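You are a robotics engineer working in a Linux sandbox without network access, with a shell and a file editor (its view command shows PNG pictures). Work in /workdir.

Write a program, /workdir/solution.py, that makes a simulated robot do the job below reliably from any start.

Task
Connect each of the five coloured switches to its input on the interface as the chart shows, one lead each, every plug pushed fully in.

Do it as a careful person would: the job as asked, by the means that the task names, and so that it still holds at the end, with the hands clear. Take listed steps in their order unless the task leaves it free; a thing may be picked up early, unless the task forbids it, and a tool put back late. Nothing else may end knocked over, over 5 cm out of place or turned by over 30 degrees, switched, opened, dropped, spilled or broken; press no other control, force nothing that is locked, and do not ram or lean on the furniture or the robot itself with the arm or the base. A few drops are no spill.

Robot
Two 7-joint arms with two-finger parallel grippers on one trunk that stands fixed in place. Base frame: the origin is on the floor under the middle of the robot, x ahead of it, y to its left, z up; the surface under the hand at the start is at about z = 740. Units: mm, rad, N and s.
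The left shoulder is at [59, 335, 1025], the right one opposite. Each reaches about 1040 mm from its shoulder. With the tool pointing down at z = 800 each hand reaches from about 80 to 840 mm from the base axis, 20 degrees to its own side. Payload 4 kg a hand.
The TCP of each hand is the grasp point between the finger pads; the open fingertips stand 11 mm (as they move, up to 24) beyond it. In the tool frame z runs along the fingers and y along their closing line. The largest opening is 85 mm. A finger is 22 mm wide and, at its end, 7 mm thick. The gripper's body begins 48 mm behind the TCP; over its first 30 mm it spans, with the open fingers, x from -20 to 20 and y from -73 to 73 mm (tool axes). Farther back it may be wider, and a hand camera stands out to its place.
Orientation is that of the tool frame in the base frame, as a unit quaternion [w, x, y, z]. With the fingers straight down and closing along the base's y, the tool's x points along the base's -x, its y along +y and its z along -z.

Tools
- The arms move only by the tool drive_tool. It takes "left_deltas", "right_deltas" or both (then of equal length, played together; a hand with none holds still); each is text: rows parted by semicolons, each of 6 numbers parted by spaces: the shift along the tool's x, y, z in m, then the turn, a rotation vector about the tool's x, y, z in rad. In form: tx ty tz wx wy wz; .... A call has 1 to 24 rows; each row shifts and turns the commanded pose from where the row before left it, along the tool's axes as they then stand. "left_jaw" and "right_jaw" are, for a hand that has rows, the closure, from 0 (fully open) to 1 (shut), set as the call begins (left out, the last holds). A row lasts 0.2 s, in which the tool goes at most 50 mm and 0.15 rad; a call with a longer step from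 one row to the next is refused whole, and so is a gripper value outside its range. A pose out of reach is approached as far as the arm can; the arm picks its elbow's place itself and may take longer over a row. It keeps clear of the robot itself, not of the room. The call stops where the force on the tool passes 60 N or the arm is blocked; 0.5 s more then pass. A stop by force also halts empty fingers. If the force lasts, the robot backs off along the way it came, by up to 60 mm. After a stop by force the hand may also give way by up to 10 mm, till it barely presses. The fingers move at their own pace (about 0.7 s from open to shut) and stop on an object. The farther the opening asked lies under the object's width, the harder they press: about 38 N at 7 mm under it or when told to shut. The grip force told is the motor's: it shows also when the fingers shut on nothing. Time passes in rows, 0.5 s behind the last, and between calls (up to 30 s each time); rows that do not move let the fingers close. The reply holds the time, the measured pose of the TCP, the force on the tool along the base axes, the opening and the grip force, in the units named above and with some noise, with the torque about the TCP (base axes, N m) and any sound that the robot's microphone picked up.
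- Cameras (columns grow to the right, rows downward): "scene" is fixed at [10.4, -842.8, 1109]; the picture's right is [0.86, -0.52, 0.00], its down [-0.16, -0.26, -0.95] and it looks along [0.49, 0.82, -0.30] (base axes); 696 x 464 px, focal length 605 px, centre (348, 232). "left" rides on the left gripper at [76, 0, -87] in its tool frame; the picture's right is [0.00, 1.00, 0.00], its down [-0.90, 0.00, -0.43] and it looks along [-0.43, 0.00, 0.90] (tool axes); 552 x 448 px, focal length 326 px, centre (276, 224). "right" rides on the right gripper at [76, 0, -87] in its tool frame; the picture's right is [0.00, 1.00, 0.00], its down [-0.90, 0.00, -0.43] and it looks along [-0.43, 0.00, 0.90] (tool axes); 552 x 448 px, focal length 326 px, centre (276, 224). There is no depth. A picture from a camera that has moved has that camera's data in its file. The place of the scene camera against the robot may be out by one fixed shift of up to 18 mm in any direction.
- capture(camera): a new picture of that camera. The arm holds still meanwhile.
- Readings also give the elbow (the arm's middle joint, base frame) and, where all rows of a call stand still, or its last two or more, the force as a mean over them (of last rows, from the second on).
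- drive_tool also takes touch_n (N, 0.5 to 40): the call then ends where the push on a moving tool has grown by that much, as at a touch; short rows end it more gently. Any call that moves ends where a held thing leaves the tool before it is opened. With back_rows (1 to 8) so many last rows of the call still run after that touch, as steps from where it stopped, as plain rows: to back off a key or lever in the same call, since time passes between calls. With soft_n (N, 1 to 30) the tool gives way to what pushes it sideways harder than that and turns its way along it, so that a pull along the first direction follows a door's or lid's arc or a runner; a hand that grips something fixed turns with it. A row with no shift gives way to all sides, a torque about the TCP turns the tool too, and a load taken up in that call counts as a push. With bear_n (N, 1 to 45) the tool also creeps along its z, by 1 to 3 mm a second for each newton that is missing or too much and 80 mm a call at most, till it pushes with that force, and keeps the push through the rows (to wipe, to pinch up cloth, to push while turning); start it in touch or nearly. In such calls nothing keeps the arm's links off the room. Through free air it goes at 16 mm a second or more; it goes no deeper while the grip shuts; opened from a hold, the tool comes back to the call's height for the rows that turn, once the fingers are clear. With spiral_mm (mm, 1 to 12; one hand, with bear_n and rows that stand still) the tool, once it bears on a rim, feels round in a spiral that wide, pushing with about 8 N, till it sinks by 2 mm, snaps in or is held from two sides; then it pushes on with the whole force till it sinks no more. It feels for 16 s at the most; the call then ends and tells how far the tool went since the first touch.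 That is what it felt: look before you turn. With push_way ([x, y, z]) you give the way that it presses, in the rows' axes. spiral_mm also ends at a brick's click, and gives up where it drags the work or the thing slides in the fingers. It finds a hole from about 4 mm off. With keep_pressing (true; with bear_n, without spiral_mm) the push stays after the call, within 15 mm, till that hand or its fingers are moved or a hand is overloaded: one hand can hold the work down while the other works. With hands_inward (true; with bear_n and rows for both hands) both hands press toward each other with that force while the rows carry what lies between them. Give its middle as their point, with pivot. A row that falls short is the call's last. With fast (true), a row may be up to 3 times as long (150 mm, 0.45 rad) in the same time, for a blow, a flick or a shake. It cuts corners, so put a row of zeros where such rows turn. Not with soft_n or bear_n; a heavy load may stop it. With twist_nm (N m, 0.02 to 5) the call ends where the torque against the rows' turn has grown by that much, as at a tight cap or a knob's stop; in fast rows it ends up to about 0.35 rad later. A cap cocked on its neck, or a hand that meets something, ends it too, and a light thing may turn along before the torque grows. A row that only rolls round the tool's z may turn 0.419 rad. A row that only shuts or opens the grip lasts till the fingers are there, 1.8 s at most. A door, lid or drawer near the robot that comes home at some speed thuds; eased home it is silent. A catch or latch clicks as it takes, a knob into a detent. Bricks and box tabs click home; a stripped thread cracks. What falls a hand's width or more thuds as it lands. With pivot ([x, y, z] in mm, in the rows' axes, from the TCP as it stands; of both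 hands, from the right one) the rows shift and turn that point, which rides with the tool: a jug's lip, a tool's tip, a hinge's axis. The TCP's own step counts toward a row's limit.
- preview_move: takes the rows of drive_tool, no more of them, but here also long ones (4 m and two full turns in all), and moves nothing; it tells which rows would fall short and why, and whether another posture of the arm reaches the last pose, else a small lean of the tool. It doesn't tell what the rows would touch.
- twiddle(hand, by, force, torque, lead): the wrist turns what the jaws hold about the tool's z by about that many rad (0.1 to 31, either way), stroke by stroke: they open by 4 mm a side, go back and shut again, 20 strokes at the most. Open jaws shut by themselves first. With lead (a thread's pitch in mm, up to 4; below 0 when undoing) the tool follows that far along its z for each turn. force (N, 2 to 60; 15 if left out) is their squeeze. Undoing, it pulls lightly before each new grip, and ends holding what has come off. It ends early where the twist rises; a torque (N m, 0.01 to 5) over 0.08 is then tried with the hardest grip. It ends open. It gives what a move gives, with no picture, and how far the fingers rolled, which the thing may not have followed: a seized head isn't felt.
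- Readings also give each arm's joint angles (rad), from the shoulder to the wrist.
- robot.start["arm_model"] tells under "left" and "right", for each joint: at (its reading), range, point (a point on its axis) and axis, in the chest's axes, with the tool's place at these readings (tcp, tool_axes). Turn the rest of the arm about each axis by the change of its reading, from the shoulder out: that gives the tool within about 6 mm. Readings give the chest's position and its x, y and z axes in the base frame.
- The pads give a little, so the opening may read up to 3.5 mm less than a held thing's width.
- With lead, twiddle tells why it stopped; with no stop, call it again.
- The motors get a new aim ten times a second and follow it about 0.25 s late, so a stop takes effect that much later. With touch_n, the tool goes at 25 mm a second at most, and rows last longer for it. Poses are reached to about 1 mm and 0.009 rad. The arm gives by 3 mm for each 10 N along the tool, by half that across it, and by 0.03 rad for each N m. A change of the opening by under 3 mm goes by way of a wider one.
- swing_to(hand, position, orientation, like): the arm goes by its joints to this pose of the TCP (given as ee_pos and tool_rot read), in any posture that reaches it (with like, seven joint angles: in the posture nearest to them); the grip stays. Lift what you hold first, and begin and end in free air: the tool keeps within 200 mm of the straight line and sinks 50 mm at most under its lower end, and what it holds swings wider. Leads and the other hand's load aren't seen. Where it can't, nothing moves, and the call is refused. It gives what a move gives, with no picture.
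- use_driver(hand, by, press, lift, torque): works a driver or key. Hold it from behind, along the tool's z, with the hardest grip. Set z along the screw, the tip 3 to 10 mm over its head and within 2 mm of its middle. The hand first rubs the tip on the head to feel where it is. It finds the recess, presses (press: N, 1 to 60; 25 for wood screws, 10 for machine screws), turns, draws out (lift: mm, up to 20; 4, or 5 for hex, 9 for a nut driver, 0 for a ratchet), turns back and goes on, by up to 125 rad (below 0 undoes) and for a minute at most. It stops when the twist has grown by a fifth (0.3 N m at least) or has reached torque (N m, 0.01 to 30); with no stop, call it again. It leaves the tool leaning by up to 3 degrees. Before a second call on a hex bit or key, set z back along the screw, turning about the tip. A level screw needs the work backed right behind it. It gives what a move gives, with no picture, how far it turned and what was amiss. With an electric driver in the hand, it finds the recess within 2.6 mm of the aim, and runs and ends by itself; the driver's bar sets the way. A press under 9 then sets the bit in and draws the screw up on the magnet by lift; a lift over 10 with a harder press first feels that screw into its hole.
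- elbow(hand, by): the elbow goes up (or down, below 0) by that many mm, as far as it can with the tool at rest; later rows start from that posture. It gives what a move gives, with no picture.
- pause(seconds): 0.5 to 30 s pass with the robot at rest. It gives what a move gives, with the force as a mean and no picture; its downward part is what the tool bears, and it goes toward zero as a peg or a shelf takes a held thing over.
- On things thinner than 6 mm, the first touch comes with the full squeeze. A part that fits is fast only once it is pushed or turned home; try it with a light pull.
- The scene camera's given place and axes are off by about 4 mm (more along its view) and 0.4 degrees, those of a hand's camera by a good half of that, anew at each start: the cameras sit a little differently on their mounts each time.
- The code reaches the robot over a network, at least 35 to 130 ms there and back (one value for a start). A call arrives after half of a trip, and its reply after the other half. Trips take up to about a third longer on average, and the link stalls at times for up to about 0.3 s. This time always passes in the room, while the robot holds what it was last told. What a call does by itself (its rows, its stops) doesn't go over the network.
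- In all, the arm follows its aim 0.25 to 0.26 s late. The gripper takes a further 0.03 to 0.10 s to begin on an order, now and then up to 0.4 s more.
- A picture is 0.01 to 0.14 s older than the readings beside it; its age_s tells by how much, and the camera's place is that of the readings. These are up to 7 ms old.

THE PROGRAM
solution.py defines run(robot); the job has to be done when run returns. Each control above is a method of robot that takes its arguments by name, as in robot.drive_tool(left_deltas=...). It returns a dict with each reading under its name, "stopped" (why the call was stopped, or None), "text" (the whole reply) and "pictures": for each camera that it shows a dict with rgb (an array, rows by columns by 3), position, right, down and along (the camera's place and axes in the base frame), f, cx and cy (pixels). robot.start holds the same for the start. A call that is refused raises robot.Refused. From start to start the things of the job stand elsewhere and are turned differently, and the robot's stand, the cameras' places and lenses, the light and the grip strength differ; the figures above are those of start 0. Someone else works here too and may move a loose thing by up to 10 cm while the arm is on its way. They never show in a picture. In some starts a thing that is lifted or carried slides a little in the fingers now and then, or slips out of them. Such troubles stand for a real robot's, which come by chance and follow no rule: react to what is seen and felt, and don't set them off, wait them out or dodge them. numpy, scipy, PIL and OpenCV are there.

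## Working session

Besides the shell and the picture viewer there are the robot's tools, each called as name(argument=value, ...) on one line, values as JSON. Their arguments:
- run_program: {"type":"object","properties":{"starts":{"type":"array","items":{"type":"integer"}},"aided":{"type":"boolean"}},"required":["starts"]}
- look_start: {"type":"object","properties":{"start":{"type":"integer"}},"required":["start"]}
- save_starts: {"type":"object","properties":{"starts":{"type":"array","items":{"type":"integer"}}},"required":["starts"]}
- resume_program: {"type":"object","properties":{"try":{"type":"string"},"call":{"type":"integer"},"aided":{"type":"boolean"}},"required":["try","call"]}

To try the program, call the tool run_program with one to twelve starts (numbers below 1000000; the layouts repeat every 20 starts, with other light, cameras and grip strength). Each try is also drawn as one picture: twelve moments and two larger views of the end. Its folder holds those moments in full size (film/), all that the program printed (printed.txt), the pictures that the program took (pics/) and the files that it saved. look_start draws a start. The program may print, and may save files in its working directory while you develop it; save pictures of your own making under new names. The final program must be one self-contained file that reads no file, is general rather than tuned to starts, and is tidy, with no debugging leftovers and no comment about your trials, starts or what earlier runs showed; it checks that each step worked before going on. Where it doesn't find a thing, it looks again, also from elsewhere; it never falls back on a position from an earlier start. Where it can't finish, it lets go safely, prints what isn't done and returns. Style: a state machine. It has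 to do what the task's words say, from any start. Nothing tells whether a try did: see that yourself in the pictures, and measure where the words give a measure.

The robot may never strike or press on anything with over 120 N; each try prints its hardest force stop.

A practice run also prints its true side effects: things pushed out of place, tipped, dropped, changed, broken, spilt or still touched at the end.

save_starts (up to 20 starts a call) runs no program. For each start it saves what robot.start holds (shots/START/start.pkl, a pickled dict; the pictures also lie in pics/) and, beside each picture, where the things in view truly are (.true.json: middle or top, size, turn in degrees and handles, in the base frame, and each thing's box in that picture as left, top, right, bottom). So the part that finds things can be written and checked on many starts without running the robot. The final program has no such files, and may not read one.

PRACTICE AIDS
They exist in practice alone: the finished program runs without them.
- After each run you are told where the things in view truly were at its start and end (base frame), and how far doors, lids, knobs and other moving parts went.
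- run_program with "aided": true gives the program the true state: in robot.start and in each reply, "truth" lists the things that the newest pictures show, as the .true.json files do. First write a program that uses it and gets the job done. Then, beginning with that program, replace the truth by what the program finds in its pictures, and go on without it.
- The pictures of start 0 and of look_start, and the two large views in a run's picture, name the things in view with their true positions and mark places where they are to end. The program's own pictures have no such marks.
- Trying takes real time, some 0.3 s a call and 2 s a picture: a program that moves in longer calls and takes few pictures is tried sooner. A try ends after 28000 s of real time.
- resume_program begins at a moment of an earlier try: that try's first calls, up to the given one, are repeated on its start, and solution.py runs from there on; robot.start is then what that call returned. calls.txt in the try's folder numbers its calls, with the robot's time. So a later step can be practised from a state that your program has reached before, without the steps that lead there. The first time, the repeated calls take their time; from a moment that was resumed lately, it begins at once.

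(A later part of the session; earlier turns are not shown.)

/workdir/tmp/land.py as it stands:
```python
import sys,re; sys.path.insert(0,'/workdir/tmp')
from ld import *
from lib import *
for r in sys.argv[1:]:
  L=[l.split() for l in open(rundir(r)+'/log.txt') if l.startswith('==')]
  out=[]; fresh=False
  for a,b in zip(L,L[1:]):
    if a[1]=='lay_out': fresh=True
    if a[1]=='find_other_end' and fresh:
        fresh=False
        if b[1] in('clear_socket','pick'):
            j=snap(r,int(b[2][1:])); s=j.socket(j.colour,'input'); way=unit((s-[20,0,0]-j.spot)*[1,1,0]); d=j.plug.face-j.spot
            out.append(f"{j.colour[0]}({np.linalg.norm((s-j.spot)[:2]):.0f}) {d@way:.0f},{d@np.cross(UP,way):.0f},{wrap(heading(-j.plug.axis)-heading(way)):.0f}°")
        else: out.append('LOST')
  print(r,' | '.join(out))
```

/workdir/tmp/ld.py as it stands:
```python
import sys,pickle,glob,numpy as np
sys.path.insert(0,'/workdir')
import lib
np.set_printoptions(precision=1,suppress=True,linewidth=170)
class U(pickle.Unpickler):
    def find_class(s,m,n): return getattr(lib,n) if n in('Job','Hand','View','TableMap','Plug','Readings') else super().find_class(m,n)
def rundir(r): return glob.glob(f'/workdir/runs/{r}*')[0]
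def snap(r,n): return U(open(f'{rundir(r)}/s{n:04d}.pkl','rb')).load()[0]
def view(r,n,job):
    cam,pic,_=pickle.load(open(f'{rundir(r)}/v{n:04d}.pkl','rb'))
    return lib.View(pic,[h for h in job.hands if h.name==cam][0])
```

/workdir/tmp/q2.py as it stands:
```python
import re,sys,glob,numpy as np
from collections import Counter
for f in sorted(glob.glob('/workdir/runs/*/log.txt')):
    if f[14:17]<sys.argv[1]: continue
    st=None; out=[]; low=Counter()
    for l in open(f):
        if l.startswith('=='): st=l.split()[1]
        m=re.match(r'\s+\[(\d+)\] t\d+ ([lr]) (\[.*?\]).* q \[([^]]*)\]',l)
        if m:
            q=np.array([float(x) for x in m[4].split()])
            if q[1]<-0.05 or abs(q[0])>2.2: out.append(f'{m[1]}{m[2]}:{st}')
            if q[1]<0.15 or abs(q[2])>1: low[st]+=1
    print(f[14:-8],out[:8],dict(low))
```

run_program(starts=[100,101,102,104,106,107,108,109])

```text
start 100: the program ran to its end; ended at 805 s after 476 calls; force stops 1, the hardest at 69 N; side effects: none; picture: runs/030_start100/film.png
truly, at the start (base frame, mm): jack lead middle [585.0, 431.0, 742.0]; jack plug middle [467.0, 446.0, 746.0], turned 82.0 degrees; jack plug middle [469.0, 406.0, 746.0], turned 57.0 degrees; jack lead middle [392.0, 330.0, 742.0]; jack lead middle [428.0, 225.0, 742.0]; jack plug middle [317.0, 226.0, 746.0], turned 74.0 degrees; jack plug middle [313.0, 187.0, 746.0], turned 61.0 degrees; jack lead middle [375.0, -255.0, 742.0]; jack plug middle [262.0, -216.0, 746.0], turned 71.0 degrees; jack plug middle [256.0, -255.0, 746.0], turned 53.0 degrees; jack lead middle [501.0, -473.0, 742.0]; jack plug middle [399.0, -411.0, 746.0], turned 58.0 degrees; jack plug middle [384.0, -448.0, 746.0], turned 33.0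 degrees; blue access switch middle [542.0, -105.0, 780.0], slid to -0.0 (shut 0.0, open 3.0); green access switch middle [542.0, -20.0, 780.0], slid to -0.0 (shut 0.0, open 3.0); red access switch middle [542.0, 150.0, 780.0], slid to -0.0 (shut 0.0, open 3.0)
truly, at the end (base frame, mm): jack lead middle [430.0, 0.0, 790.0]; jack plug middle [458.0, -20.0, 775.0], turned -129.0 degrees; jack plug middle [364.0, 60.0, 785.0], turned 179.0 degrees; jack lead middle [370.0, -95.0, 816.0]; jack plug middle [364.0, 20.0, 786.0], turned -169.0 degrees; jack plug middle [458.0, -105.0, 776.0], turned 167.0 degrees; jack lead middle [386.0, -139.0, 784.0]; jack plug middle [458.0, -190.0, 774.0], turned 2.0 degrees; jack plug middle [364.0, -20.0, 785.0], turned -176.0 degrees; jack lead middle [438.0, -19.0, 802.0]; jack plug middle [364.0, -60.0, 784.0], turned 179.0 degrees; jack plug middle [458.0, 65.0, 775.0], turned -150.0 degrees; jack lead middle [424.0, 17.0, 819.0]; jack plug middle [364.0, -100.0, 785.0], turned -171.0 degrees; jack plug middle [458.0, 150.0, 775.0], turned -162.0 degrees; red access switch middle [542.0, 150.0, 780.0], slid to -0.0 (shut 0.0, open 3.0)
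truly, parts that move: blue access switch slides from 0 (shut) to 3 (open) mm: -0 at the start, -0 to -0 on the way, -0 at the end; green access switch slides from 0 (shut) to 3 (open) mm: -0 at the start, -0 to -0 on the way, -0 at the end; red access switch slides from 0 (shut) to 3 (open) mm: -0 at the start, -0 to -0 on the way, -0 at the end; white access switch slides from 0 (shut) to 3 (open) mm: -0 at the start, -0 to -0 on the way, -0 at the end; yellow access switch slides from 0 (shut) to 3 (open) mm: -0 at the start, -0 to -0 on the way, -0 at the end
chart: {'green': 1, 'blue': 2, 'white': 3, 'yellow': 4, 'red': 5}
pick: the plug is no longer where it was
pick: the right hand did not get to [ 357. -444.  907.]
all five switches are connected
seated 10 calls 476 real 1444

start 101: the program ran to its end; ended at 1089 s after 650 calls; force stops 0; side effects: none; picture: runs/030_start101/film.png
truly, at the start (base frame, mm): jack lead middle [480.0, 496.0, 743.0]; jack plug middle [392.0, 577.0, 746.0], turned 56.0 degrees; jack plug middle [370.0, 544.0, 746.0], turned 55.0 degrees; jack lead middle [553.0, 465.0, 743.0]; jack plug middle [435.0, 448.0, 746.0], turned -88.0 degrees; jack plug middle [447.0, 409.0, 746.0], turned -67.0 degrees; jack lead middle [506.0, 317.0, 743.0]; jack plug middle [426.0, 303.0, 746.0], turned 44.0 degrees; jack plug middle [405.0, 269.0, 746.0], turned 19.0 degrees; jack lead middle [590.0, -248.0, 744.0]; jack plug middle [493.0, -176.0, 746.0], turned -126.0 degrees; jack plug middle [482.0, -205.0, 746.0], turned -121.0 degrees; jack lead middle [560.0, -233.0, 743.0]; jack plug middle [442.0, -254.0, 746.0], turned 106.0 degrees; jack plug middle [457.0, -292.0, 746.0], turned -68.0 degrees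; red access switch middle [592.0, 250.0, 780.0], slid to -0.0 (shut 0.0, open 3.0)
truly, at the end (base frame, mm): jack lead middle [448.0, 143.0, 808.0]; jack plug middle [508.0, 80.0, 775.0], turned -126.0 degrees; jack plug middle [414.0, 160.0, 785.0], turned -180.0 degrees; jack lead middle [491.0, 57.0, 796.0]; jack plug middle [508.0, -5.0, 775.0], turned -128.0 degrees; jack plug middle [414.0, 120.0, 785.0], turned -179.0 degrees; jack lead middle [466.0, -4.0, 786.0]; jack plug middle [508.0, -90.0, 775.0], turned 160.0 degrees; jack plug middle [414.0, 80.0, 785.0], turned 176.0 degrees; jack lead middle [336.0, 28.0, 754.0]; jack plug middle [361.0, -25.0, 746.0], turned -126.0 degrees; jack lead middle [509.0, 107.0, 794.0]; jack plug middle [508.0, 165.0, 775.0], turned -120.0 degrees; jack plug middle [414.0, 40.0, 785.0], turned 11.0 degrees
truly, parts that move: red access switch slides from 0 (shut) to 3 (open) mm: -0 at the start, -0 to -0 on the way, -0 at the end; blue access switch slides from 0 (shut) to 3 (open) mm: -0 at the start, -0 to -0 on the way, -0 at the end; yellow access switch slides from 0 (shut) to 3 (open) mm: -0 at the start, -0 to -0 on the way, -0 at the end; white access switch slides from 0 (shut) to 3 (open) mm: -0 at the start, -0 to -0 on the way, -0 at the end; green access switch slides from 0 (shut) to 3 (open) mm: -0 at the start, -0 to -0 on the way, -0 at the end
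chart: {'green': 1, 'blue': 2, 'white': 3, 'yellow': 4, 'red': 5}
hand_over: the left hand does not hold the plug
find_other_end: the loose end of the yellow lead cannot be picked up
seat: the yellow lead's switch plug stands too high
pick: the right hand does not hold the plug
choose_lead: no free lead was found
pick: the plug is no longer where it was
pick: the plug is no longer where it was
pick: the plug is no longer where it was
pick: the plug is no longer where it was
choose_lead: no free lead was found
choose_lead: no free lead was found
not done: the red lead's input plug is not fully in; the red lead's switch plug is not fully in
seated 8 calls 650 real 1957

start 102: the program ran to its end; ended at 743 s after 444 calls; force stops 1, the hardest at 60 N; side effects: none; picture: runs/030_start102/film.png
truly, at the start (base frame, mm): jack lead middle [422.0, 413.0, 742.0]; jack plug middle [316.0, 467.0, 746.0], turned 62.0 degrees; jack plug middle [304.0, 429.0, 746.0], turned 37.0 degrees; jack lead middle [447.0, 325.0, 742.0]; jack plug middle [343.0, 376.0, 746.0], turned 58.0 degrees; jack plug middle [327.0, 339.0, 746.0], turned 44.0 degrees; jack lead middle [627.0, 301.0, 742.0]; jack plug middle [509.0, 282.0, 746.0], turned 93.0 degrees; jack plug middle [522.0, 244.0, 746.0], turned 74.0 degrees; jack lead middle [572.0, -303.0, 743.0]; jack plug middle [453.0, -321.0, 746.0], turned 107.0 degrees; jack plug middle [467.0, -358.0, 746.0], turned -110.0 degrees; jack lead middle [484.0, -337.0, 742.0]; jack plug middle [374.0, -383.0, 746.0], turned 103.0 degrees; jack plug middle [395.0, -417.0, 746.0], turned -1.0 degrees; blue access switch middle [592.0, -105.0, 780.0], slid to -0.0 (shut 0.0, open 3.0)
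truly, at the end (base frame, mm): jack lead middle [465.0, 45.0, 787.0]; jack plug middle [508.0, -20.0, 775.0], turned -125.0 degrees; jack plug middle [414.0, 60.0, 785.0], turned 180.0 degrees; jack lead middle [474.0, -124.0, 800.0]; jack plug middle [508.0, -190.0, 775.0], turned -121.0 degrees; jack plug middle [414.0, -20.0, 785.0], turned 179.0 degrees; jack lead middle [454.0, -24.0, 805.0]; jack plug middle [414.0, 20.0, 785.0], turned 178.0 degrees; jack plug middle [508.0, -105.0, 775.0], turned 161.0 degrees; jack lead middle [438.0, 15.0, 817.0]; jack plug middle [414.0, -100.0, 785.0], turned -177.0 degrees; jack plug middle [508.0, 150.0, 774.0], turned 167.0 degrees; jack lead middle [483.0, -12.0, 800.0]; jack plug middle [414.0, -60.0, 785.0], turned 179.0 degrees; jack plug middle [508.0, 65.0, 775.0], turned 167.0 degrees; red access switch middle [592.0, 150.0, 780.0], slid to -0.0 (shut 0.0, open 3.0)
truly, parts that move: blue access switch slides from 0 (shut) to 3 (open) mm: -0 at the start, -0 to -0 on the way, -0 at the end; green access switch slides from 0 (shut) to 3 (open) mm: -0 at the start, -0 to -0 on the way, -0 at the end; yellow access switch slides from 0 (shut) to 3 (open) mm: -0 at the start, -0 to -0 on the way, -0 at the end; white access switch slides from 0 (shut) to 3 (open) mm: -0 at the start, -0 to -0 on the way, -0 at the end; red access switch slides from 0 (shut) to 3 (open) mm: -0 at the start, -0 to -0 on the way, -0 at the end
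chart: {'green': 1, 'blue': 2, 'white': 3, 'yellow': 4, 'red': 5}
all five switches are connected
seated 10 calls 444 real 1275

start 104: the program ran to its end; ended at 1627 s after 958 calls; force stops 2, the hardest at 71 N; side effects: none; picture: runs/030_start104/film.png
truly, at the start (base frame, mm): jack lead middle [378.0, 440.0, 742.0]; jack plug middle [259.0, 433.0, 746.0], turned 93.0 degrees; jack plug middle [268.0, 394.0, 746.0], turned 67.0 degrees; jack lead middle [529.0, 333.0, 742.0]; jack plug middle [411.0, 354.0, 746.0], turned 80.0 degrees; jack plug middle [411.0, 314.0, 746.0], turned 54.0 degrees; jack lead middle [435.0, 214.0, 743.0]; jack plug middle [385.0, 181.0, 746.0], turned 41.0 degrees; jack plug middle [363.0, 147.0, 746.0], turned 22.0 degrees; jack lead middle [522.0, -266.0, 744.0]; jack plug middle [400.0, -265.0, 746.0], turned 104.0 degrees; jack plug middle [418.0, -301.0, 746.0], turned 107.0 degrees; jack lead middle [544.0, -307.0, 742.0]; jack plug middle [437.0, -360.0, 746.0], turned 116.0 degrees; jack plug middle [461.0, -392.0, 746.0], turned 90.0 degrees; blue access switch middle [542.0, -105.0, 780.0], slid to -0.0 (shut 0.0, open 3.0)
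truly, at the end (base frame, mm): jack lead middle [439.0, 19.0, 789.0]; jack plug middle [458.0, -20.0, 775.0], turned -154.0 degrees; jack plug middle [364.0, 60.0, 785.0], turned 178.0 degrees; jack lead middle [435.0, -51.0, 798.0]; jack plug middle [458.0, -105.0, 775.0], turned -130.0 degrees; jack plug middle [364.0, 20.0, 784.0], turned 178.0 degrees; jack lead middle [373.0, 51.0, 780.0]; jack plug middle [383.0, 155.0, 746.0], turned 102.0 degrees; jack plug middle [364.0, -20.0, 785.0], turned -6.0 degrees; jack lead middle [412.0, -12.0, 791.0]; jack plug middle [458.0, 65.0, 775.0], turned -78.0 degrees; jack plug middle [364.0, -60.0, 785.0], turned 179.0 degrees; jack lead middle [429.0, 23.0, 805.0]; jack plug middle [364.0, -100.0, 785.0], turned 180.0 degrees; jack plug middle [458.0, 150.0, 775.0], turned 93.0 degrees; red access switch middle [542.0, 150.0, 780.0], slid to -0.0 (shut 0.0, open 3.0)
truly, parts that move: blue access switch slides from 0 (shut) to 3 (open) mm: -0 at the start, -0 to -0 on the way, -0 at the end; green access switch slides from 0 (shut) to 3 (open) mm: -0 at the start, -0 to -0 on the way, -0 at the end; yellow access switch slides from 0 (shut) to 3 (open) mm: -0 at the start, -0 to -0 on the way, -0 at the end; white access switch slides from 0 (shut) to 3 (open) mm: -0 at the start, -0 to -0 on the way, -0 at the end; red access switch slides from 0 (shut) to 3 (open) mm: -0 at the start, -0 to -0 on the way, -0 at the end
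chart: {'green': 1, 'blue': 2, 'white': 3, 'yellow': 4, 'red': 5}
find_other_end: the loose end of the white lead cannot be picked up
pick: the plug is no longer where it was
pick: the left hand did not get to [394. 287. 913.]
feel: the white lead's switch plug did not stay in
insert: the plug did not go home
seat: the white lead's switch plug stands too high
seat: the white lead's switch plug stands too high
insert: the plug did not go home
seat: the white lead's switch plug stands too high
find_other_end: the loose end of the white lead cannot be picked up
seat: the white lead's input plug stands too high
not done: the white lead's input plug is not fully in; the white lead's switch plug is not fully in
seated 9 calls 958 real 3453

start 106: the program ran to its end; ended at 738 s after 450 calls; force stops 0; side effects: none; picture: runs/030_start106/film.png
truly, at the start (base frame, mm): jack lead middle [564.0, 276.0, 742.0]; jack plug middle [445.0, 284.0, 746.0], turned 86.0 degrees; jack plug middle [450.0, 244.0, 746.0], turned 60.0 degrees; jack lead middle [406.0, 317.0, 742.0]; jack plug middle [288.0, 338.0, 746.0], turned 79.0 degrees; jack plug middle [288.0, 298.0, 746.0], turned 54.0 degrees; jack lead middle [515.0, 178.0, 742.0]; jack plug middle [415.0, 192.0, 746.0], turned 49.0 degrees; jack plug middle [397.0, 156.0, 746.0], turned 42.0 degrees; jack lead middle [370.0, -265.0, 742.0]; jack plug middle [261.0, -219.0, 746.0], turned 93.0 degrees; jack plug middle [273.0, -257.0, 746.0], turned 90.0 degrees; jack lead middle [564.0, -464.0, 742.0]; jack plug middle [455.0, -415.0, 746.0], turned 65.0 degrees; jack plug middle [445.0, -453.0, 746.0], turned 40.0 degrees; red access switch middle [542.0, 100.0, 780.0], slid to -0.0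 (shut 0.0, open 3.0)
truly, at the end (base frame, mm): jack lead middle [404.0, -174.0, 791.0]; jack plug middle [458.0, -240.0, 775.0], turned -89.0 degrees; jack plug middle [364.0, -70.0, 784.0], turned 179.0 degrees; jack lead middle [429.0, -48.0, 788.0]; jack plug middle [458.0, -70.0, 775.0], turned -151.0 degrees; jack plug middle [364.0, 10.0, 785.0], turned -179.0 degrees; jack lead middle [400.0, -139.0, 786.0]; jack plug middle [458.0, -155.0, 774.0], turned 25.0 degrees; jack plug middle [364.0, -30.0, 785.0], turned 175.0 degrees; jack lead middle [451.0, -45.0, 790.0]; jack plug middle [364.0, -110.0, 785.0], turned 179.0 degrees; jack plug middle [458.0, 15.0, 775.0], turned 24.0 degrees; jack lead middle [417.0, -22.0, 803.0]; jack plug middle [364.0, -150.0, 785.0], turned 179.0 degrees; jack plug middle [458.0, 100.0, 775.0], turned 131.0 degrees; red access switch middle [542.0, 100.0, 780.0], slid to -0.0 (shut 0.0, open 3.0)
truly, parts that move: red access switch slides from 0 (shut) to 3 (open) mm: -0 at the start, -0 to -0 on the way, -0 at the end; blue access switch slides from 0 (shut) to 3 (open) mm: -0 at the start, -0 to -0 on the way, -0 at the end; yellow access switch slides from 0 (shut) to 3 (open) mm: -0 at the start, -0 to -0 on the way, -0 at the end; white access switch slides from 0 (shut) to 3 (open) mm: -0 at the start, -0 to -0 on the way, -0 at the end; green access switch slides from 0 (shut) to 3 (open) mm: -0 at the start, -0 to -0 on the way, -0 at the end
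chart: {'green': 1, 'blue': 2, 'white': 3, 'yellow': 4, 'red': 5}
all five switches are connected
seated 10 calls 450 real 1353

start 107: the program ran to its end; ended at 726 s after 439 calls; force stops 0; side effects: none; picture: runs/030_start107/film.png
truly, at the start (base frame, mm): jack lead middle [397.0, 525.0, 742.0]; jack lead middle [379.0, 305.0, 742.0]; jack lead middle [472.0, 315.0, 743.0]; jack plug middle [363.0, 267.0, 746.0], turned -52.0 degrees; jack plug middle [385.0, 233.0, 746.0], turned -50.0 degrees; jack lead middle [391.0, -237.0, 742.0]; jack plug middle [271.0, -249.0, 746.0], turned 103.0 degrees; jack plug middle [285.0, -287.0, 746.0], turned 83.0 degrees; jack lead middle [538.0, -318.0, 742.0]; jack plug middle [418.0, -316.0, 746.0], turned 88.0 degrees; jack plug middle [424.0, -355.0, 746.0], turned 63.0 degrees; red access switch middle [542.0, 200.0, 780.0], slid to -0.0 (shut 0.0, open 3.0); blue access switch middle [542.0, -55.0, 780.0], slid to -0.0 (shut 0.0, open 3.0); white access switch middle [542.0, -140.0, 780.0], slid to -0.0 (shut 0.0, open 3.0); yellow access switch middle [542.0, 115.0, 780.0], slid to -0.0 (shut 0.0, open 3.0); green access switch middle [542.0, 30.0, 780.0], slid to -0.0 (shut 0.0, open 3.0)
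truly, at the end (base frame, mm): jack lead middle [373.0, 32.0, 808.0]; jack plug middle [364.0, 110.0, 785.0], turned 178.0 degrees; jack plug middle [458.0, 30.0, 775.0], turned 61.0 degrees; jack lead middle [418.0, -11.0, 793.0]; jack plug middle [458.0, -55.0, 775.0], turned -136.0 degrees; jack plug middle [364.0, 70.0, 785.0], turned 179.0 degrees; jack lead middle [406.0, -70.0, 792.0]; jack plug middle [458.0, -140.0, 775.0], turned -95.0 degrees; jack plug middle [364.0, 30.0, 785.0], turned 180.0 degrees; jack lead middle [430.0, 65.0, 818.0]; jack plug middle [364.0, -50.0, 785.0], turned -180.0 degrees; jack plug middle [458.0, 200.0, 775.0], turned 172.0 degrees; jack lead middle [436.0, 33.0, 800.0]; jack plug middle [364.0, -10.0, 785.0], turned 177.0 degrees; jack plug middle [458.0, 115.0, 775.0], turned 132.0 degrees; white access switch middle [542.0, -140.0, 780.0], slid to -0.0 (shut 0.0, open 3.0)
truly, parts that move: red access switch slides from 0 (shut) to 3 (open) mm: -0 at the start, -0 to -0 on the way, -0 at the end; blue access switch slides from 0 (shut) to 3 (open) mm: -0 at the start, -0 to -0 on the way, -0 at the end; white access switch slides from 0 (shut) to 3 (open) mm: -0 at the start, -0 to -0 on the way, -0 at the end; yellow access switch slides from 0 (shut) to 3 (open) mm: -0 at the start, -0 to -0 on the way, -0 at the end; green access switch slides from 0 (shut) to 3 (open) mm: -0 at the start, -0 to -0 on the way, -0 at the end
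chart: {'green': 1, 'blue': 2, 'white': 3, 'yellow': 4, 'red': 5}
all five switches are connected
seated 10 calls 439 real 1285

start 108: the program ran to its end; ended at 987 s after 594 calls; force stops 0; side effects: none; picture: runs/030_start108/film.png
truly, at the start (base frame, mm): jack lead middle [549.0, 322.0, 742.0]; jack plug middle [442.0, 374.0, 746.0], turned 64.0 degrees; jack plug middle [431.0, 335.0, 746.0], turned 38.0 degrees; jack lead middle [426.0, 174.0, 742.0]; jack plug middle [337.0, 253.0, 746.0], turned 48.0 degrees; jack plug middle [316.0, 219.0, 746.0], turned 29.0 degrees; jack lead middle [467.0, 134.0, 743.0]; jack plug middle [362.0, 168.0, 746.0], turned 53.0 degrees; jack plug middle [345.0, 132.0, 746.0], turned 42.0 degrees; jack lead middle [545.0, -453.0, 742.0]; jack plug middle [448.0, -383.0, 746.0], turned 53.0 degrees; jack plug middle [430.0, -419.0, 746.0], turned 28.0 degrees; jack lead middle [593.0, -561.0, 742.0]; jack plug middle [504.0, -482.0, 746.0], turned 47.0 degrees; jack plug middle [483.0, -516.0, 746.0], turned 22.0 degrees; white access switch middle [592.0, -290.0, 780.0], slid to -0.0 (shut 0.0, open 3.0)
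truly, at the end (base frame, mm): jack lead middle [446.0, -58.0, 808.0]; jack plug middle [508.0, -120.0, 775.0], turned -132.0 degrees; jack plug middle [414.0, -40.0, 785.0], turned 180.0 degrees; jack lead middle [419.0, -200.0, 800.0]; jack plug middle [508.0, -290.0, 775.0], turned -89.0 degrees; jack plug middle [414.0, -120.0, 785.0], turned 178.0 degrees; jack lead middle [481.0, -120.0, 787.0]; jack plug middle [414.0, -80.0, 785.0], turned 172.0 degrees; jack plug middle [508.0, -205.0, 775.0], turned 91.0 degrees; jack lead middle [490.0, -103.0, 785.0]; jack plug middle [508.0, -35.0, 775.0], turned 104.0 degrees; jack plug middle [414.0, -160.0, 785.0], turned -180.0 degrees; jack lead middle [430.0, -71.0, 811.0]; jack plug middle [414.0, -200.0, 785.0], turned 179.0 degrees; jack plug middle [508.0, 50.0, 775.0], turned 158.0 degrees; red access switch middle [592.0, 50.0, 780.0], slid to -0.0 (shut 0.0, open 3.0)
truly, parts that move: white access switch slides from 0 (shut) to 3 (open) mm: -0 at the start, -0 to -0 on the way, -0 at the end; yellow access switch slides from 0 (shut) to 3 (open) mm: -0 at the start, -0 to -0 on the way, -0 at the end; blue access switch slides from 0 (shut) to 3 (open) mm: -0 at the start, -0 to -0 on the way, -0 at the end; red access switch slides from 0 (shut) to 3 (open) mm: -0 at the start, -0 to -0 on the way, -0 at the end; green access switch slides from 0 (shut) to 3 (open) mm: -0 at the start, -0 to -0 on the way, -0 at the end
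chart: {'green': 1, 'blue': 2, 'white': 3, 'yellow': 4, 'red': 5}
pick: the plug is no longer where it was
pick: the plug is no longer where it was
pick: the plug is no longer where it was
find_other_end: the loose end of the white lead cannot be picked up
pick: the plug is no longer where it was
pick: the plug is no longer where it was
pick: the plug is no longer where it was
pick: the plug is no longer where it was
all five switches are connected
seated 10 calls 594 real 1700

start 109: the program ran to its end; ended at 926 s after 548 calls; force stops 0; side effects: none; picture: runs/030_start109/film.png
truly, at the start (base frame, mm): jack lead middle [518.0, 579.0, 742.0]; jack plug middle [399.0, 566.0, 746.0], turned 96.0 degrees; jack plug middle [410.0, 527.0, 746.0], turned 70.0 degrees; jack lead middle [494.0, 330.0, 742.0]; jack plug middle [376.0, 351.0, 746.0], turned 79.0 degrees; jack plug middle [376.0, 311.0, 746.0], turned 56.0 degrees; jack lead middle [558.0, 330.0, 744.0]; jack plug middle [461.0, 287.0, 746.0], turned 91.0 degrees; jack plug middle [470.0, 248.0, 746.0], turned 84.0 degrees; jack lead middle [511.0, -225.0, 742.0]; jack plug middle [395.0, -195.0, 746.0], turned 75.0 degrees; jack plug middle [392.0, -235.0, 746.0], turned 50.0 degrees; jack lead middle [662.0, -290.0, 742.0]; jack plug middle [545.0, -267.0, 746.0], turned 78.0 degrees; jack plug middle [544.0, -307.0, 746.0], turned 53.0 degrees; red access switch middle [642.0, 250.0, 780.0], slid to -0.0 (shut 0.0, open 3.0)
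truly, at the end (base frame, mm): jack lead middle [513.0, 141.0, 788.0]; jack plug middle [558.0, 80.0, 775.0], turned -134.0 degrees; jack plug middle [464.0, 160.0, 785.0], turned 179.0 degrees; jack lead middle [506.0, 78.0, 803.0]; jack plug middle [464.0, 120.0, 785.0], turned 179.0 degrees; jack plug middle [558.0, -5.0, 775.0], turned 165.0 degrees; jack lead middle [498.0, 13.0, 795.0]; jack plug middle [464.0, 80.0, 785.0], turned -65.0 degrees; jack plug middle [558.0, -90.0, 775.0], turned 149.0 degrees; jack lead middle [516.0, 85.0, 796.0]; jack plug middle [464.0, 40.0, 785.0], turned -179.0 degrees; jack plug middle [558.0, 165.0, 775.0], turned 150.0 degrees; jack lead middle [517.0, 124.0, 814.0]; jack plug middle [464.0, 0.0, 785.0], turned 179.0 degrees; jack plug middle [558.0, 250.0, 774.0], turned 159.0 degrees; white access switch middle [642.0, -90.0, 780.0], slid to -0.0 (shut 0.0, open 3.0)
truly, parts that move: red access switch slides from 0 (shut) to 3 (open) mm: -0 at the start, -0 to -0 on the way, -0 at the end; white access switch slides from 0 (shut) to 3 (open) mm: -0 at the start, -0 to -0 on the way, -0 at the end; blue access switch slides from 0 (shut) to 3 (open) mm: -0 at the start, -0 to -0 on the way, -0 at the end; yellow access switch slides from 0 (shut) to 3 (open) mm: -0 at the start, -0 to -0 on the way, -0 at the end; green access switch slides from 0 (shut) to 3 (open) mm: -0 at the start, -0 to -0 on the way, -0 at the end
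chart: {'green': 1, 'blue': 2, 'white': 3, 'yellow': 4, 'red': 5}
pick: the plug is no longer where it was
pick: the plug is no longer where it was
find_other_end: the loose end of the white lead cannot be picked up
pick: the plug is no longer where it was
all five switches are connected
seated 10 calls 548 real 1596
```

```bash
cd /workdir; python tmp/s3.py 030_start100; python tmp/s3.py 030_start101; python tmp/s3.py 030_start102;  python tmp/s3.py 030_start104
```

```text
## 030_start100
CHOOSE@19 white/in@23 t0c.52 hand@38 t2c.61 t2c.62 inse@50 push[0.1 0.3 0.]-5.5 H-0.3g7.6
FIND_O@62 white/sw@66 t1c.40 hand@75 t4c.52 t7c.51 inse@87 push[-0.1 -0.2 -0.2]-5.6 H-0.g7.7
CHOOSE@99 blue/in@103 !!'the plug is no longer where it was') RECOVE@105
CHOOSE@109 blue/in@113 t12c.51 hand@128 t13c.64 t13c.64 inse@141 push[0.2 0. -0.2]-5.8 H0.1g7.6
FIND_O@153 blue/sw@157 t0c.43 hand@167 t2c.62 t3c.39 inse@180 push[0.5 0.1 0.3]-5.7 H-0.2g7.4
CHOOSE@192 green/in@198 t0c.45 hand@212 t0c.64 t1c.43 inse@225 push[0.1 0.5 0.3]-5.6 H0.g8.0
FIND_O@238 green/sw@242 t0c.47 hand@251 t2c.70 inse@262 push[0.2 0.1 0.1]-6.2 H-0.2g7.5
CHOOSE@275 CABLE8.5 yellow/in@291 t0c.46 hand@306 t1c.57 t0c.58 inse@319 push[-0.4 0.4 -0.5]-5.9 H-0.3g7.6
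FIND_O@331 yellow/sw@335 t0c.42 hand@345 t1c.71 inse@355 push[0.4 0.2 -1.]-6.6 H-0.2g7.7
CHOOSE@367 CABLE-3.2 red/in@379 <[380] force on the tool passed its limit at 69 N > !!'the right hand did not get to [ 357. -444.  907.]') RECOVE@380
CHOOSE@385 red/in@389 t0c.43 hand@403 t2c.64 t5c.48 inse@415 push[1. 0.4 1.]-13.4 H-0.6g7.1
FIND_O@428 red/sw@432 t0c.40 hand@442 t1c.42 t1c.42 inse@455 push[0.3 0.3 -0.5]-5.6 H-0.2g7.6
INSPEC@469 PUT_DO@474
## 030_start101
CHOOSE@19 white/in@23 t7c.41 hand@37 t7c.72 inse@48 push[-0.1 -0. -0.4]-6.0 H-0.g7.8
FIND_O@60 white/sw@64 t0c.44 hand@74 t1c.72 inse@85 push[0.3 -0.3 0.5]-12.6 H0.3g7.3
CHOOSE@99 blue/in@103 t1c.44 hand@118 t2c.72 inse@128 push[0.2 -0.1 0.]-5.8 H0.1g7.6
FIND_O@141 blue/sw@145 t0c.44 hand@155 t2c.73 inse@166 push[0.1 -0.5 0.3]-5.9 H0.6g7.7
CHOOSE@179 green/in@185 t0c.48 hand@200 t1c.73 inse@211 push[0.3 0.2 -0.]-5.8 H0.1g7.7
FIND_O@223 green/sw@227 t0c.47 hand@237 t1c.73 inse@248 push[0.2 -0.1 -0.6]-5.9 H0.4g7.8
CHOOSE@260 yellow/in@268 t1c.47 hand@283 t2c.69 inse@294 push[0.6 -0.2 -0.6]-5.8 H-0.3g7.5
FIND_O@308 yellow/sw@312 t0c.45 hand@322 !!'the left hand does not hold the plug') RECOVE@329
FIND_O@335 !!'the loose end of the yellow lead cannot be picked up') RECOVE@341 UNPLUG@345 <[352] heard: pop> PUT_DO@352
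CHOOSE@361 yellow/in@365 t0c.51 hand@379 t2c.66 inse@390 push[1. -0.2 -0.6]-6.2 H0.g7.6
FIND_O@402 yellow/sw@406 t0c.48 hand@416 t0c.68 inse@427 push[0.5 0.2 -0.1]-5.8 H10.6g8.5 <[436] left the> !!"the yellow lead's switch plug stands too high") RECOVE@440 UNPLUG@444 <[451] heard: pop> PUT_DO@451
FIND_O@458 yellow/sw@462 t0c.32 !!'the right hand does not hold the plug') RECOVE@471
FIND_O@477 yellow/sw@481 t1c.34 hand@491 t5c.70 inse@501 push[1. -0.3 -0.5]-6.2 H0.3g7.5
CHOOSE@514 !!'no free lead was found') RECOVE@522
CHOOSE@526 red/in@538 !!'the plug is no longer where it was') RECOVE@540
CHOOSE@544 red/in@556 !!'the plug is no longer where it was') RECOVE@558
CHOOSE@562 red/in@574 !!'the plug is no longer where it was') RECOVE@576
CHOOSE@580 red/in@600 !!'the plug is no longer where it was') RECOVE@602
CHOOSE@606 !!'no free lead was found') RECOVE@626
CHOOSE@630 !!'no free lead was found') RECOVE@650
## 030_start102
CHOOSE@19 white/in@23 t1c.43 hand@37 t2c.72 inse@47 push[0.9 -0.5 -2.9]-8.3 H0.1g7.7
FIND_O@61 white/sw@65 t0c.44 hand@74 t1c.74 inse@84 push[1. -0.3 -1.6]-7.5 H0.6g8.1
CHOOSE@97 blue/in@101 t1c.45 hand@116 t1c.71 inse@127 push[0.9 -0.4 -2.7]-8.4 H0.2g7.9
FIND_O@139 CABLE6.8 CABLE0.8 blue/sw@159 t24c.45 hand@169 t25c.73 inse@180 push[0.8 -0.4 -3.]-8.3 H0.4g7.8
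CHOOSE@193 green/in@199 t13c.54 hand@214 t12c.72 inse@225 push[0.2 -0.3 -2.7]-8.3 H-0.1g7.4
FIND_O@237 green/sw@241 t24c.46 hand@251 t25c.73 inse@261 push[0.8 -0.6 -2.9]-9.4 H0.6g7.6
CHOOSE@275 yellow/in@283 t1c.44 hand@297 t0c.73 inse@307 push[0.6 -0.3 -2.9]-8.4 H-0.g7.8
FIND_O@320 yellow/sw@324 t0c.44 hand@333 t1c.72 inse@344 push[1. -0.5 -2.7]-8.4 H0.5g8.4
CHOOSE@358 red/in@362 t0c.43 hand@377 t1c.73 inse@388 push[0. -0.4 -3.1]-9.0 H-0.3g7.5
FIND_O@400 red/sw@404 t0c.45 hand@413 t1c.64 inse@424 <[425] force on the tool passed its limit at 60 N > push[0.3 -0.7 -2.4]-15.7 H0.7g8.5
INSPEC@437 PUT_DO@442
## 030_start104
CHOOSE@19 white/in@23 t0c.51 hand@38 t2c.66 inse@49 push[0.4 -0.1 0.2]-5.6 H0.5g7.4
FIND_O@63 !!'the loose end of the white lead cannot be picked up') RECOVE@69 UNPLUG@73 <[80] heard: pop> PUT_DO@80
CHOOSE@89 white/in@93 t1c.46 hand@109 t0c.65 inse@120 push[0.2 -0. 0.6]-12.5 H0.9g8.0
FIND_O@134 white/sw@138 t0c.48 hand@147 t1c.72 inse@158 push[-0.7 -0. 0.6]-5.7 H0.9g7.5
CHOOSE@171 blue/in@175 t0c.41 hand@190 t0c.61 t0c.61 inse@203 push[0.5 0.1 0.5]-6.0 H0.8g7.8
FIND_O@216 CABLE8.5 blue/sw@228 t0c.46 hand@237 t1c.68 inse@248 push[-0.8 -0.1 1.]-12.8 H1.g7.5
CHOOSE@262 green/in@267 !!'the plug is no longer where it was') RECOVE@269
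CHOOSE@273 green/in@277 t12c.53 hand@292 t12c.68 inse@302 push[0.1 0. 0.]-6.0 H0.5g7.5
FIND_O@316 CABLE-7.0 green/sw@331 <[332] force on the tool passed its limit at 71 N > !!'the left hand did not get to [394. 287. 913.]') RECOVE@332 FEEL@337 H0.8g7.6
FIND_O@349 green/sw@353 t30c.47 hand@362 t28c.69 inse@373 push[0.2 -0.4 0.4]-12.9 H1.1g7.7
CHOOSE@387 yellow/in@395 t0c.42 hand@410 t0c.58 t0c.58 inse@424 push[-0.5 -0.1 0.7]-5.9 H0.7g7.4
FIND_O@438 CABLE7.1 yellow/sw@450 t1c.38 hand@460 t7c.30 t0c.28 inse@473 push[-0.2 -0.6 1.1]-6.0 H1.2g7.7
CHOOSE@486 CABLE8.5 red/in@498 t1c.47 hand@513 t1c.65 inse@524 push[-0. -0.2 0.2]-5.8 H0.5g7.6
FIND_O@537 red/sw@541 t1c.43 hand@551 t2c.49 t2c.47 inse@564 push[0. -0.9 1.1]-5.8 H1.2g7.6
INSPEC@577 FEEL@582 H-21.6g6.8 !!"the white lead's switch plug did not stay in") RECOVE@595 UNPLUG@599 <[605] heard: pop> PUT_DO@605
CHOOSE@614 white/in@622 t0c.45 hand@637 t1c.33 t1c.33 inse@650 push[0.5 0. -0.]-5.8 H0.7g7.7
FIND_O@663 white/sw@667 t0c.49 hand@676 t1c.39 t0c.33 inse@689 push[-0.2 0.8 7.]-12.3 !!'the plug did not go home') RECOVE@693 <[696] heard: pop> t12c.22 t0c.43 inse@702 push[-0.7 0.3 1.1]-6.6 H3.4g7.5 !!"the white lead's switch plug stands too high") RECOVE@715 UNPLUG@719 <[726] heard: pop> PUT_DO@726 FEEL@733 H1.1g7.9
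FIND_O@745 white/sw@749 t1c.41 hand@759 t11c.33 t2c.20 inse@771 push[-0.2 -0.2 1.]-12.4 <[780] force on the tool passed its limit at 60 N > H11.8g6.7 !!"the white lead's switch plug stands too high") RECOVE@785 UNPLUG@789 <[796] heard: pop> PUT_DO@796 FEEL@803 H0.8g7.5
FIND_O@815 white/sw@819 t1c.41 hand@829 t2c.27 t3c.28 inse@842 push[2.1 -5.9 13.7]NOSNAP-1.3 !!'the plug did not go home') RECOVE@846 t6c.49 t6c.47 inse@855 push[-0.6 0.4 0.6]-5.6 H4.7g8.4 !!"the white lead's switch plug stands too high") RECOVE@869 UNPLUG@873 <[879] heard: pop> PUT_DO@879
FIND_O@886 !!'the loose end of the white lead cannot be picked up') RECOVE@892 UNPLUG@896 <[903] heard: pop> PUT_DO@903
CHOOSE@912 white/in@916 t4c.36 hand@932 <[938] left the> t17c.43 t17c.29 inse@945 push[-6.6 -0.7 2.8]-5.3 H3.7g8.7 !!"the white lead's input plug stands too high") RECOVE@958
```

```bash
cd /workdir && python tmp/s3.py 030_start106; python tmp/s3.py 030_start107; python tmp/s3.py 030_start108;  python tmp/s3.py 030_start109; python tmp/land.py $(cd runs; ls -d 030*); python tmp/q2.py 030
```

```text
## 030_start106
CHOOSE@19 white/in@23 t0c.47 hand@38 t0c.61 t1c.63 inse@51 push[0.4 0.3 -1.2]-6.9 H0.1g7.6
FIND_O@64 white/sw@68 t0c.43 hand@78 t2c.59 t2c.55 inse@91 push[0. 0.1 -2.1]-8.3 H0.3g7.4
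CHOOSE@104 blue/in@109 t0c.49 hand@124 t0c.56 t1c.56 inse@137 push[0.3 0.3 -1.4]-7.1 H0.4g8.4
FIND_O@150 blue/sw@154 t0c.46 hand@164 t1c.69 inse@175 push[0.1 -0. -0.7]-6.3 H0.2g7.8
CHOOSE@189 green/in@193 t12c.28 hand@208 t13c.71 inse@219 push[0.8 0.6 -1.]-6.8 H-0.g7.6
FIND_O@233 green/sw@237 t1c.46 hand@246 t0c.69 inse@257 push[0.9 0.1 -0.7]-7.0 H0.7g8.3
CHOOSE@270 yellow/in@278 t0c.41 hand@293 t1c.60 t0c.60 inse@306 push[-0.3 0.4 -1.5]-7.2 H0.2g7.7
FIND_O@318 yellow/sw@322 t31c.37 hand@332 t13c.58 t13c.59 inse@344 push[0.7 0. -0.8]-6.6 H0.6g8.1
CHOOSE@358 red/in@362 t1c.43 hand@377 t1c.61 t1c.52 inse@390 push[-0.2 0.1 -2.5]-14.6 H0.2g7.7
FIND_O@403 red/sw@407 t0c.43 hand@417 t3c.63 t4c.33 inse@430 push[0.8 0.2 -0.7]-7.0 H0.5g7.9
INSPEC@443 PUT_DO@448
## 030_start107
CHOOSE@20 white/in@24 t0c.38 hand@38 t2c.54 t1c.55 inse@51 push[0.2 0.6 -0.3]-6.5 H-0.4g7.6
FIND_O@63 white/sw@67 t12c.39 hand@76 t14c.60 t13c.54 inse@89 push[0.5 0.5 -0.3]-6.5 H0.1g8.5
CHOOSE@101 blue/in@105 t0c.31 hand@119 t1c.64 inse@129 push[0.2 0.6 -0.9]-6.5 H-0.7g7.3
FIND_O@141 blue/sw@145 t1c.43 hand@155 t1c.67 inse@166 push[0.6 0.5 -0.5]-6.6 H0.1g8.1
CHOOSE@178 green/in@184 t6c.55 hand@198 t6c.69 inse@208 push[0.7 0.4 -0.1]-6.0 H-0.5g7.5
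FIND_O@220 green/sw@224 t1c.37 hand@234 t3c.66 inse@245 push[0.7 0.7 -1.]-6.6 H-0.5g7.4
CHOOSE@257 CABLE7.9 yellow/in@273 t0c.45 hand@288 t1c.61 t0c.62 inse@300 push[0.1 0.5 -1.1]-6.5 H0.2g8.1
FIND_O@313 yellow/sw@317 t2c.35 hand@325 t10c.40 t12c.40 inse@338 push[1.1 0.6 -1.1]-6.5 H-0.4g7.5
CHOOSE@350 red/in@354 t1c.40 hand@369 t0c.61 t1c.32 inse@381 push[0.2 0.6 -1.2]-6.5 H-0.4g7.6
FIND_O@393 red/sw@397 t1c.44 hand@406 t0c.62 t1c.36 inse@419 push[0.4 0.6 -0.7]-5.9 H-0.2g7.8
INSPEC@432 PUT_DO@437
## 030_start108
CHOOSE@19 white/in@23 t0c.51 hand@38 t1c.73 inse@49 push[0.9 0.3 -0.4]-5.6 H0.1g7.7
FIND_O@62 white/sw@66 !!'the plug is no longer where it was') RECOVE@68
FIND_O@73 white/sw@77 !!'the plug is no longer where it was') RECOVE@79
FIND_O@84 white/sw@88 !!'the plug is no longer where it was') RECOVE@90
FIND_O@95 !!'the loose end of the white lead cannot be picked up') RECOVE@101 UNPLUG@105 <[111] heard: pop> PUT_DO@111
CHOOSE@120 white/in@124 t2c.19 !!'the plug is no longer where it was') RECOVE@128
CHOOSE@133 white/in@137 t6c.48 hand@152 t7c.72 inse@163 push[0.3 0.2 -0.4]-5.5 H-0.3g7.6
FIND_O@175 white/sw@179 t1c.43 hand@189 t2c.72 inse@199 push[0.3 -0.2 0.2]-6.0 H-0.2g7.5
CHOOSE@211 blue/in@215 t0c.44 hand@229 t0c.72 inse@239 push[0.8 0.1 -0.]-5.7 H-0.2g7.5
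FIND_O@252 blue/sw@256 t0c.48 hand@266 t2c.23 t2c.03 t2c.02 t2c.01 inse@283 push[1. -0.2 0.3]-6.0 H0.4g7.5
CHOOSE@295 green/in@301 t0c.49 hand@316 t1c.72 inse@326 push[0.8 0.4 -0.4]-5.8 H-0.1g7.5
FIND_O@339 CABLE-4.8 green/sw@351 !!'the plug is no longer where it was') RECOVE@353
FIND_O@357 green/sw@361 !!'the plug is no longer where it was') RECOVE@363
FIND_O@367 green/sw@371 !!'the plug is no longer where it was') RECOVE@373
FIND_O@377 green/sw@381 t0c.46 hand@391 t1c.74 inse@402 push[0.9 -0.3 0.4]-5.8 H-0.2g7.3
CHOOSE@416 yellow/in@424 t1c.45 hand@438 t1c.67 inse@449 push[-0.3 0.3 -1.1]-5.8 H-0.1g7.7
FIND_O@461 yellow/sw@465 t0c.41 hand@475 t0c.58 t0c.61 inse@488 push[0.1 0.1 -0.8]-6.0 H0.2g7.5
CHOOSE@500 CABLE3.7 red/in@512 t0c.41 hand@527 t1c.65 inse@538 push[-0.6 0. -1.3]-5.8 H-0.1g7.4
FIND_O@551 red/sw@555 t1c.40 hand@564 t0c.71 inse@574 push[0.4 0.1 -0.8]-5.8 H0.2g7.6
INSPEC@587 PUT_DO@592
## 030_start109
CHOOSE@19 white/in@23 t0c.42 hand@37 t0c.70 inse@48 push[0.2 -0.1 0.4]-6.1 H0.9g7.5
FIND_O@62 white/sw@66 !!'the plug is no longer where it was') RECOVE@68
FIND_O@73 white/sw@77 !!'the plug is no longer where it was') RECOVE@79
FIND_O@84 !!'the loose end of the white lead cannot be picked up') RECOVE@90 UNPLUG@94 <[101] heard: pop> PUT_DO@101
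CHOOSE@110 white/in@114 !!'the plug is no longer where it was') RECOVE@116
CHOOSE@121 white/in@125 t0c.41 hand@141 t0c.71 inse@152 push[0. -0.2 0.4]-5.9 H0.8g7.7
FIND_O@164 white/sw@168 t5c.34 hand@178 t15c.75 inse@189 push[-0.1 0.3 1.4]-5.6 H1.3g7.7
CHOOSE@202 blue/in@206 t6c.41 hand@221 t6c.70 inse@232 push[0.2 -0. 0.7]-5.6 H0.7g7.6
FIND_O@246 blue/sw@250 t0c.38 hand@259 t1c.72 inse@269 push[-0.1 0.2 1.2]-5.8 H1.2g7.7
CHOOSE@281 green/in@287 t0c.47 hand@301 t1c.71 inse@312 push[0.1 0. 0.5]-5.7 H0.9g7.7
FIND_O@324 green/sw@328 t0c.43 hand@337 t1c.74 inse@348 push[-0.1 0.1 1.1]-5.7 H1.6g8.0
CHOOSE@360 CABLE-2.3 yellow/in@376 t1c.41 hand@390 t3c.69 inse@401 push[0.3 -0.3 0.]-6.0 H0.9g7.4
FIND_O@414 CABLE4.6 yellow/sw@426 t0c.48 hand@435 t0c.73 inse@446 push[-0.1 -0.1 0.7]-5.9 H1.3g7.8
CHOOSE@459 red/in@463 t0c.44 hand@478 t2c.65 inse@489 push[0.2 -0.1 -0.1]-6.0 H0.9g7.5
FIND_O@502 red/sw@506 t0c.47 hand@516 t0c.72 inse@527 push[0.2 -0.1 0.3]-5.9 H1.4g7.6
INSPEC@541 PUT_DO@546
030_start100 w(251) -2,0,14° | b(241) 37,-36,28° | g(242) 28,21,23° | y(241) -16,-18,-2° | r(243) 18,-21,6°
030_start101 w(250) -9,29,55° | b(240) -11,15,16° | g(240) 22,13,22° | y(240) -38,71,-24° | y(240) 69,44,-127°
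030_start102 w(250) -12,9,22° | b(240) 8,-1,19° | g(240) 23,17,21° | y(241) -10,-23,-13° | r(240) 27,-15,-15°
030_start104 LOST | w(250) 5,-8,90° | b(241) -10,14,19° | g(242) 32,10,24° | y(241) 10,-16,-9° | r(243) 26,-13,-25° | w(250) 58,-123,98°
030_start106 w(253) 1,28,17° | b(241) -29,24,-19° | g(242) 27,23,19° | y(241) 4,-12,22° | r(242) 12,-14,-17°
030_start107 w(232) -26,-2,21° | b(241) -0,1,23° | g(243) 33,15,14° | y(192) -36,-38,-4° | r(242) 19,-19,-12°
030_start108 w(255) -24,39,22° | w(324) 66,25,20° | b(240) 77,34,-59° | g(240) 21,16,20° | y(240) -18,5,-1° | r(240) 30,-19,13°
030_start109 w(221) -40,2,41° | w(240) -53,23,16° | b(240) 6,2,16° | g(240) 23,14,16° | y(240) -8,-18,-12° | r(240) 18,-15,-11°
030_start100 [] {'survey': 1, 'read_plan': 1, 'hand_over': 6, 'measure': 2, 'recover': 1}
030_start101 [] {'survey': 2, 'measure': 2}
030_start102 [] {'survey': 1, 'measure': 2, 'hand_over': 6}
030_start104 [] {'survey': 2, 'measure': 11, 'pick': 3, 'lay_out': 2, 'hand_over': 19}
030_start106 [] {'survey': 1, 'lay_out': 1, 'measure': 6, 'hand_over': 9}
030_start107 ['1l:survey'] {'survey': 3, 'pick': 1, 'lay_out': 1, 'measure': 1, 'hand_over': 3}
030_start108 [] {'pick': 4, 'lay_out': 2, 'hand_over': 22, 'measure': 18, 'find_other_end': 4, 'choose_lead': 5, 'recover': 2}
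030_start109 [] {'survey': 2, 'lay_out': 2, 'recover': 3, 'pick': 4, 'hand_over': 25, 'measure': 14, 'find_other_end': 3, 'choose_lead': 5, 'insert': 1, 'seat': 1}
```

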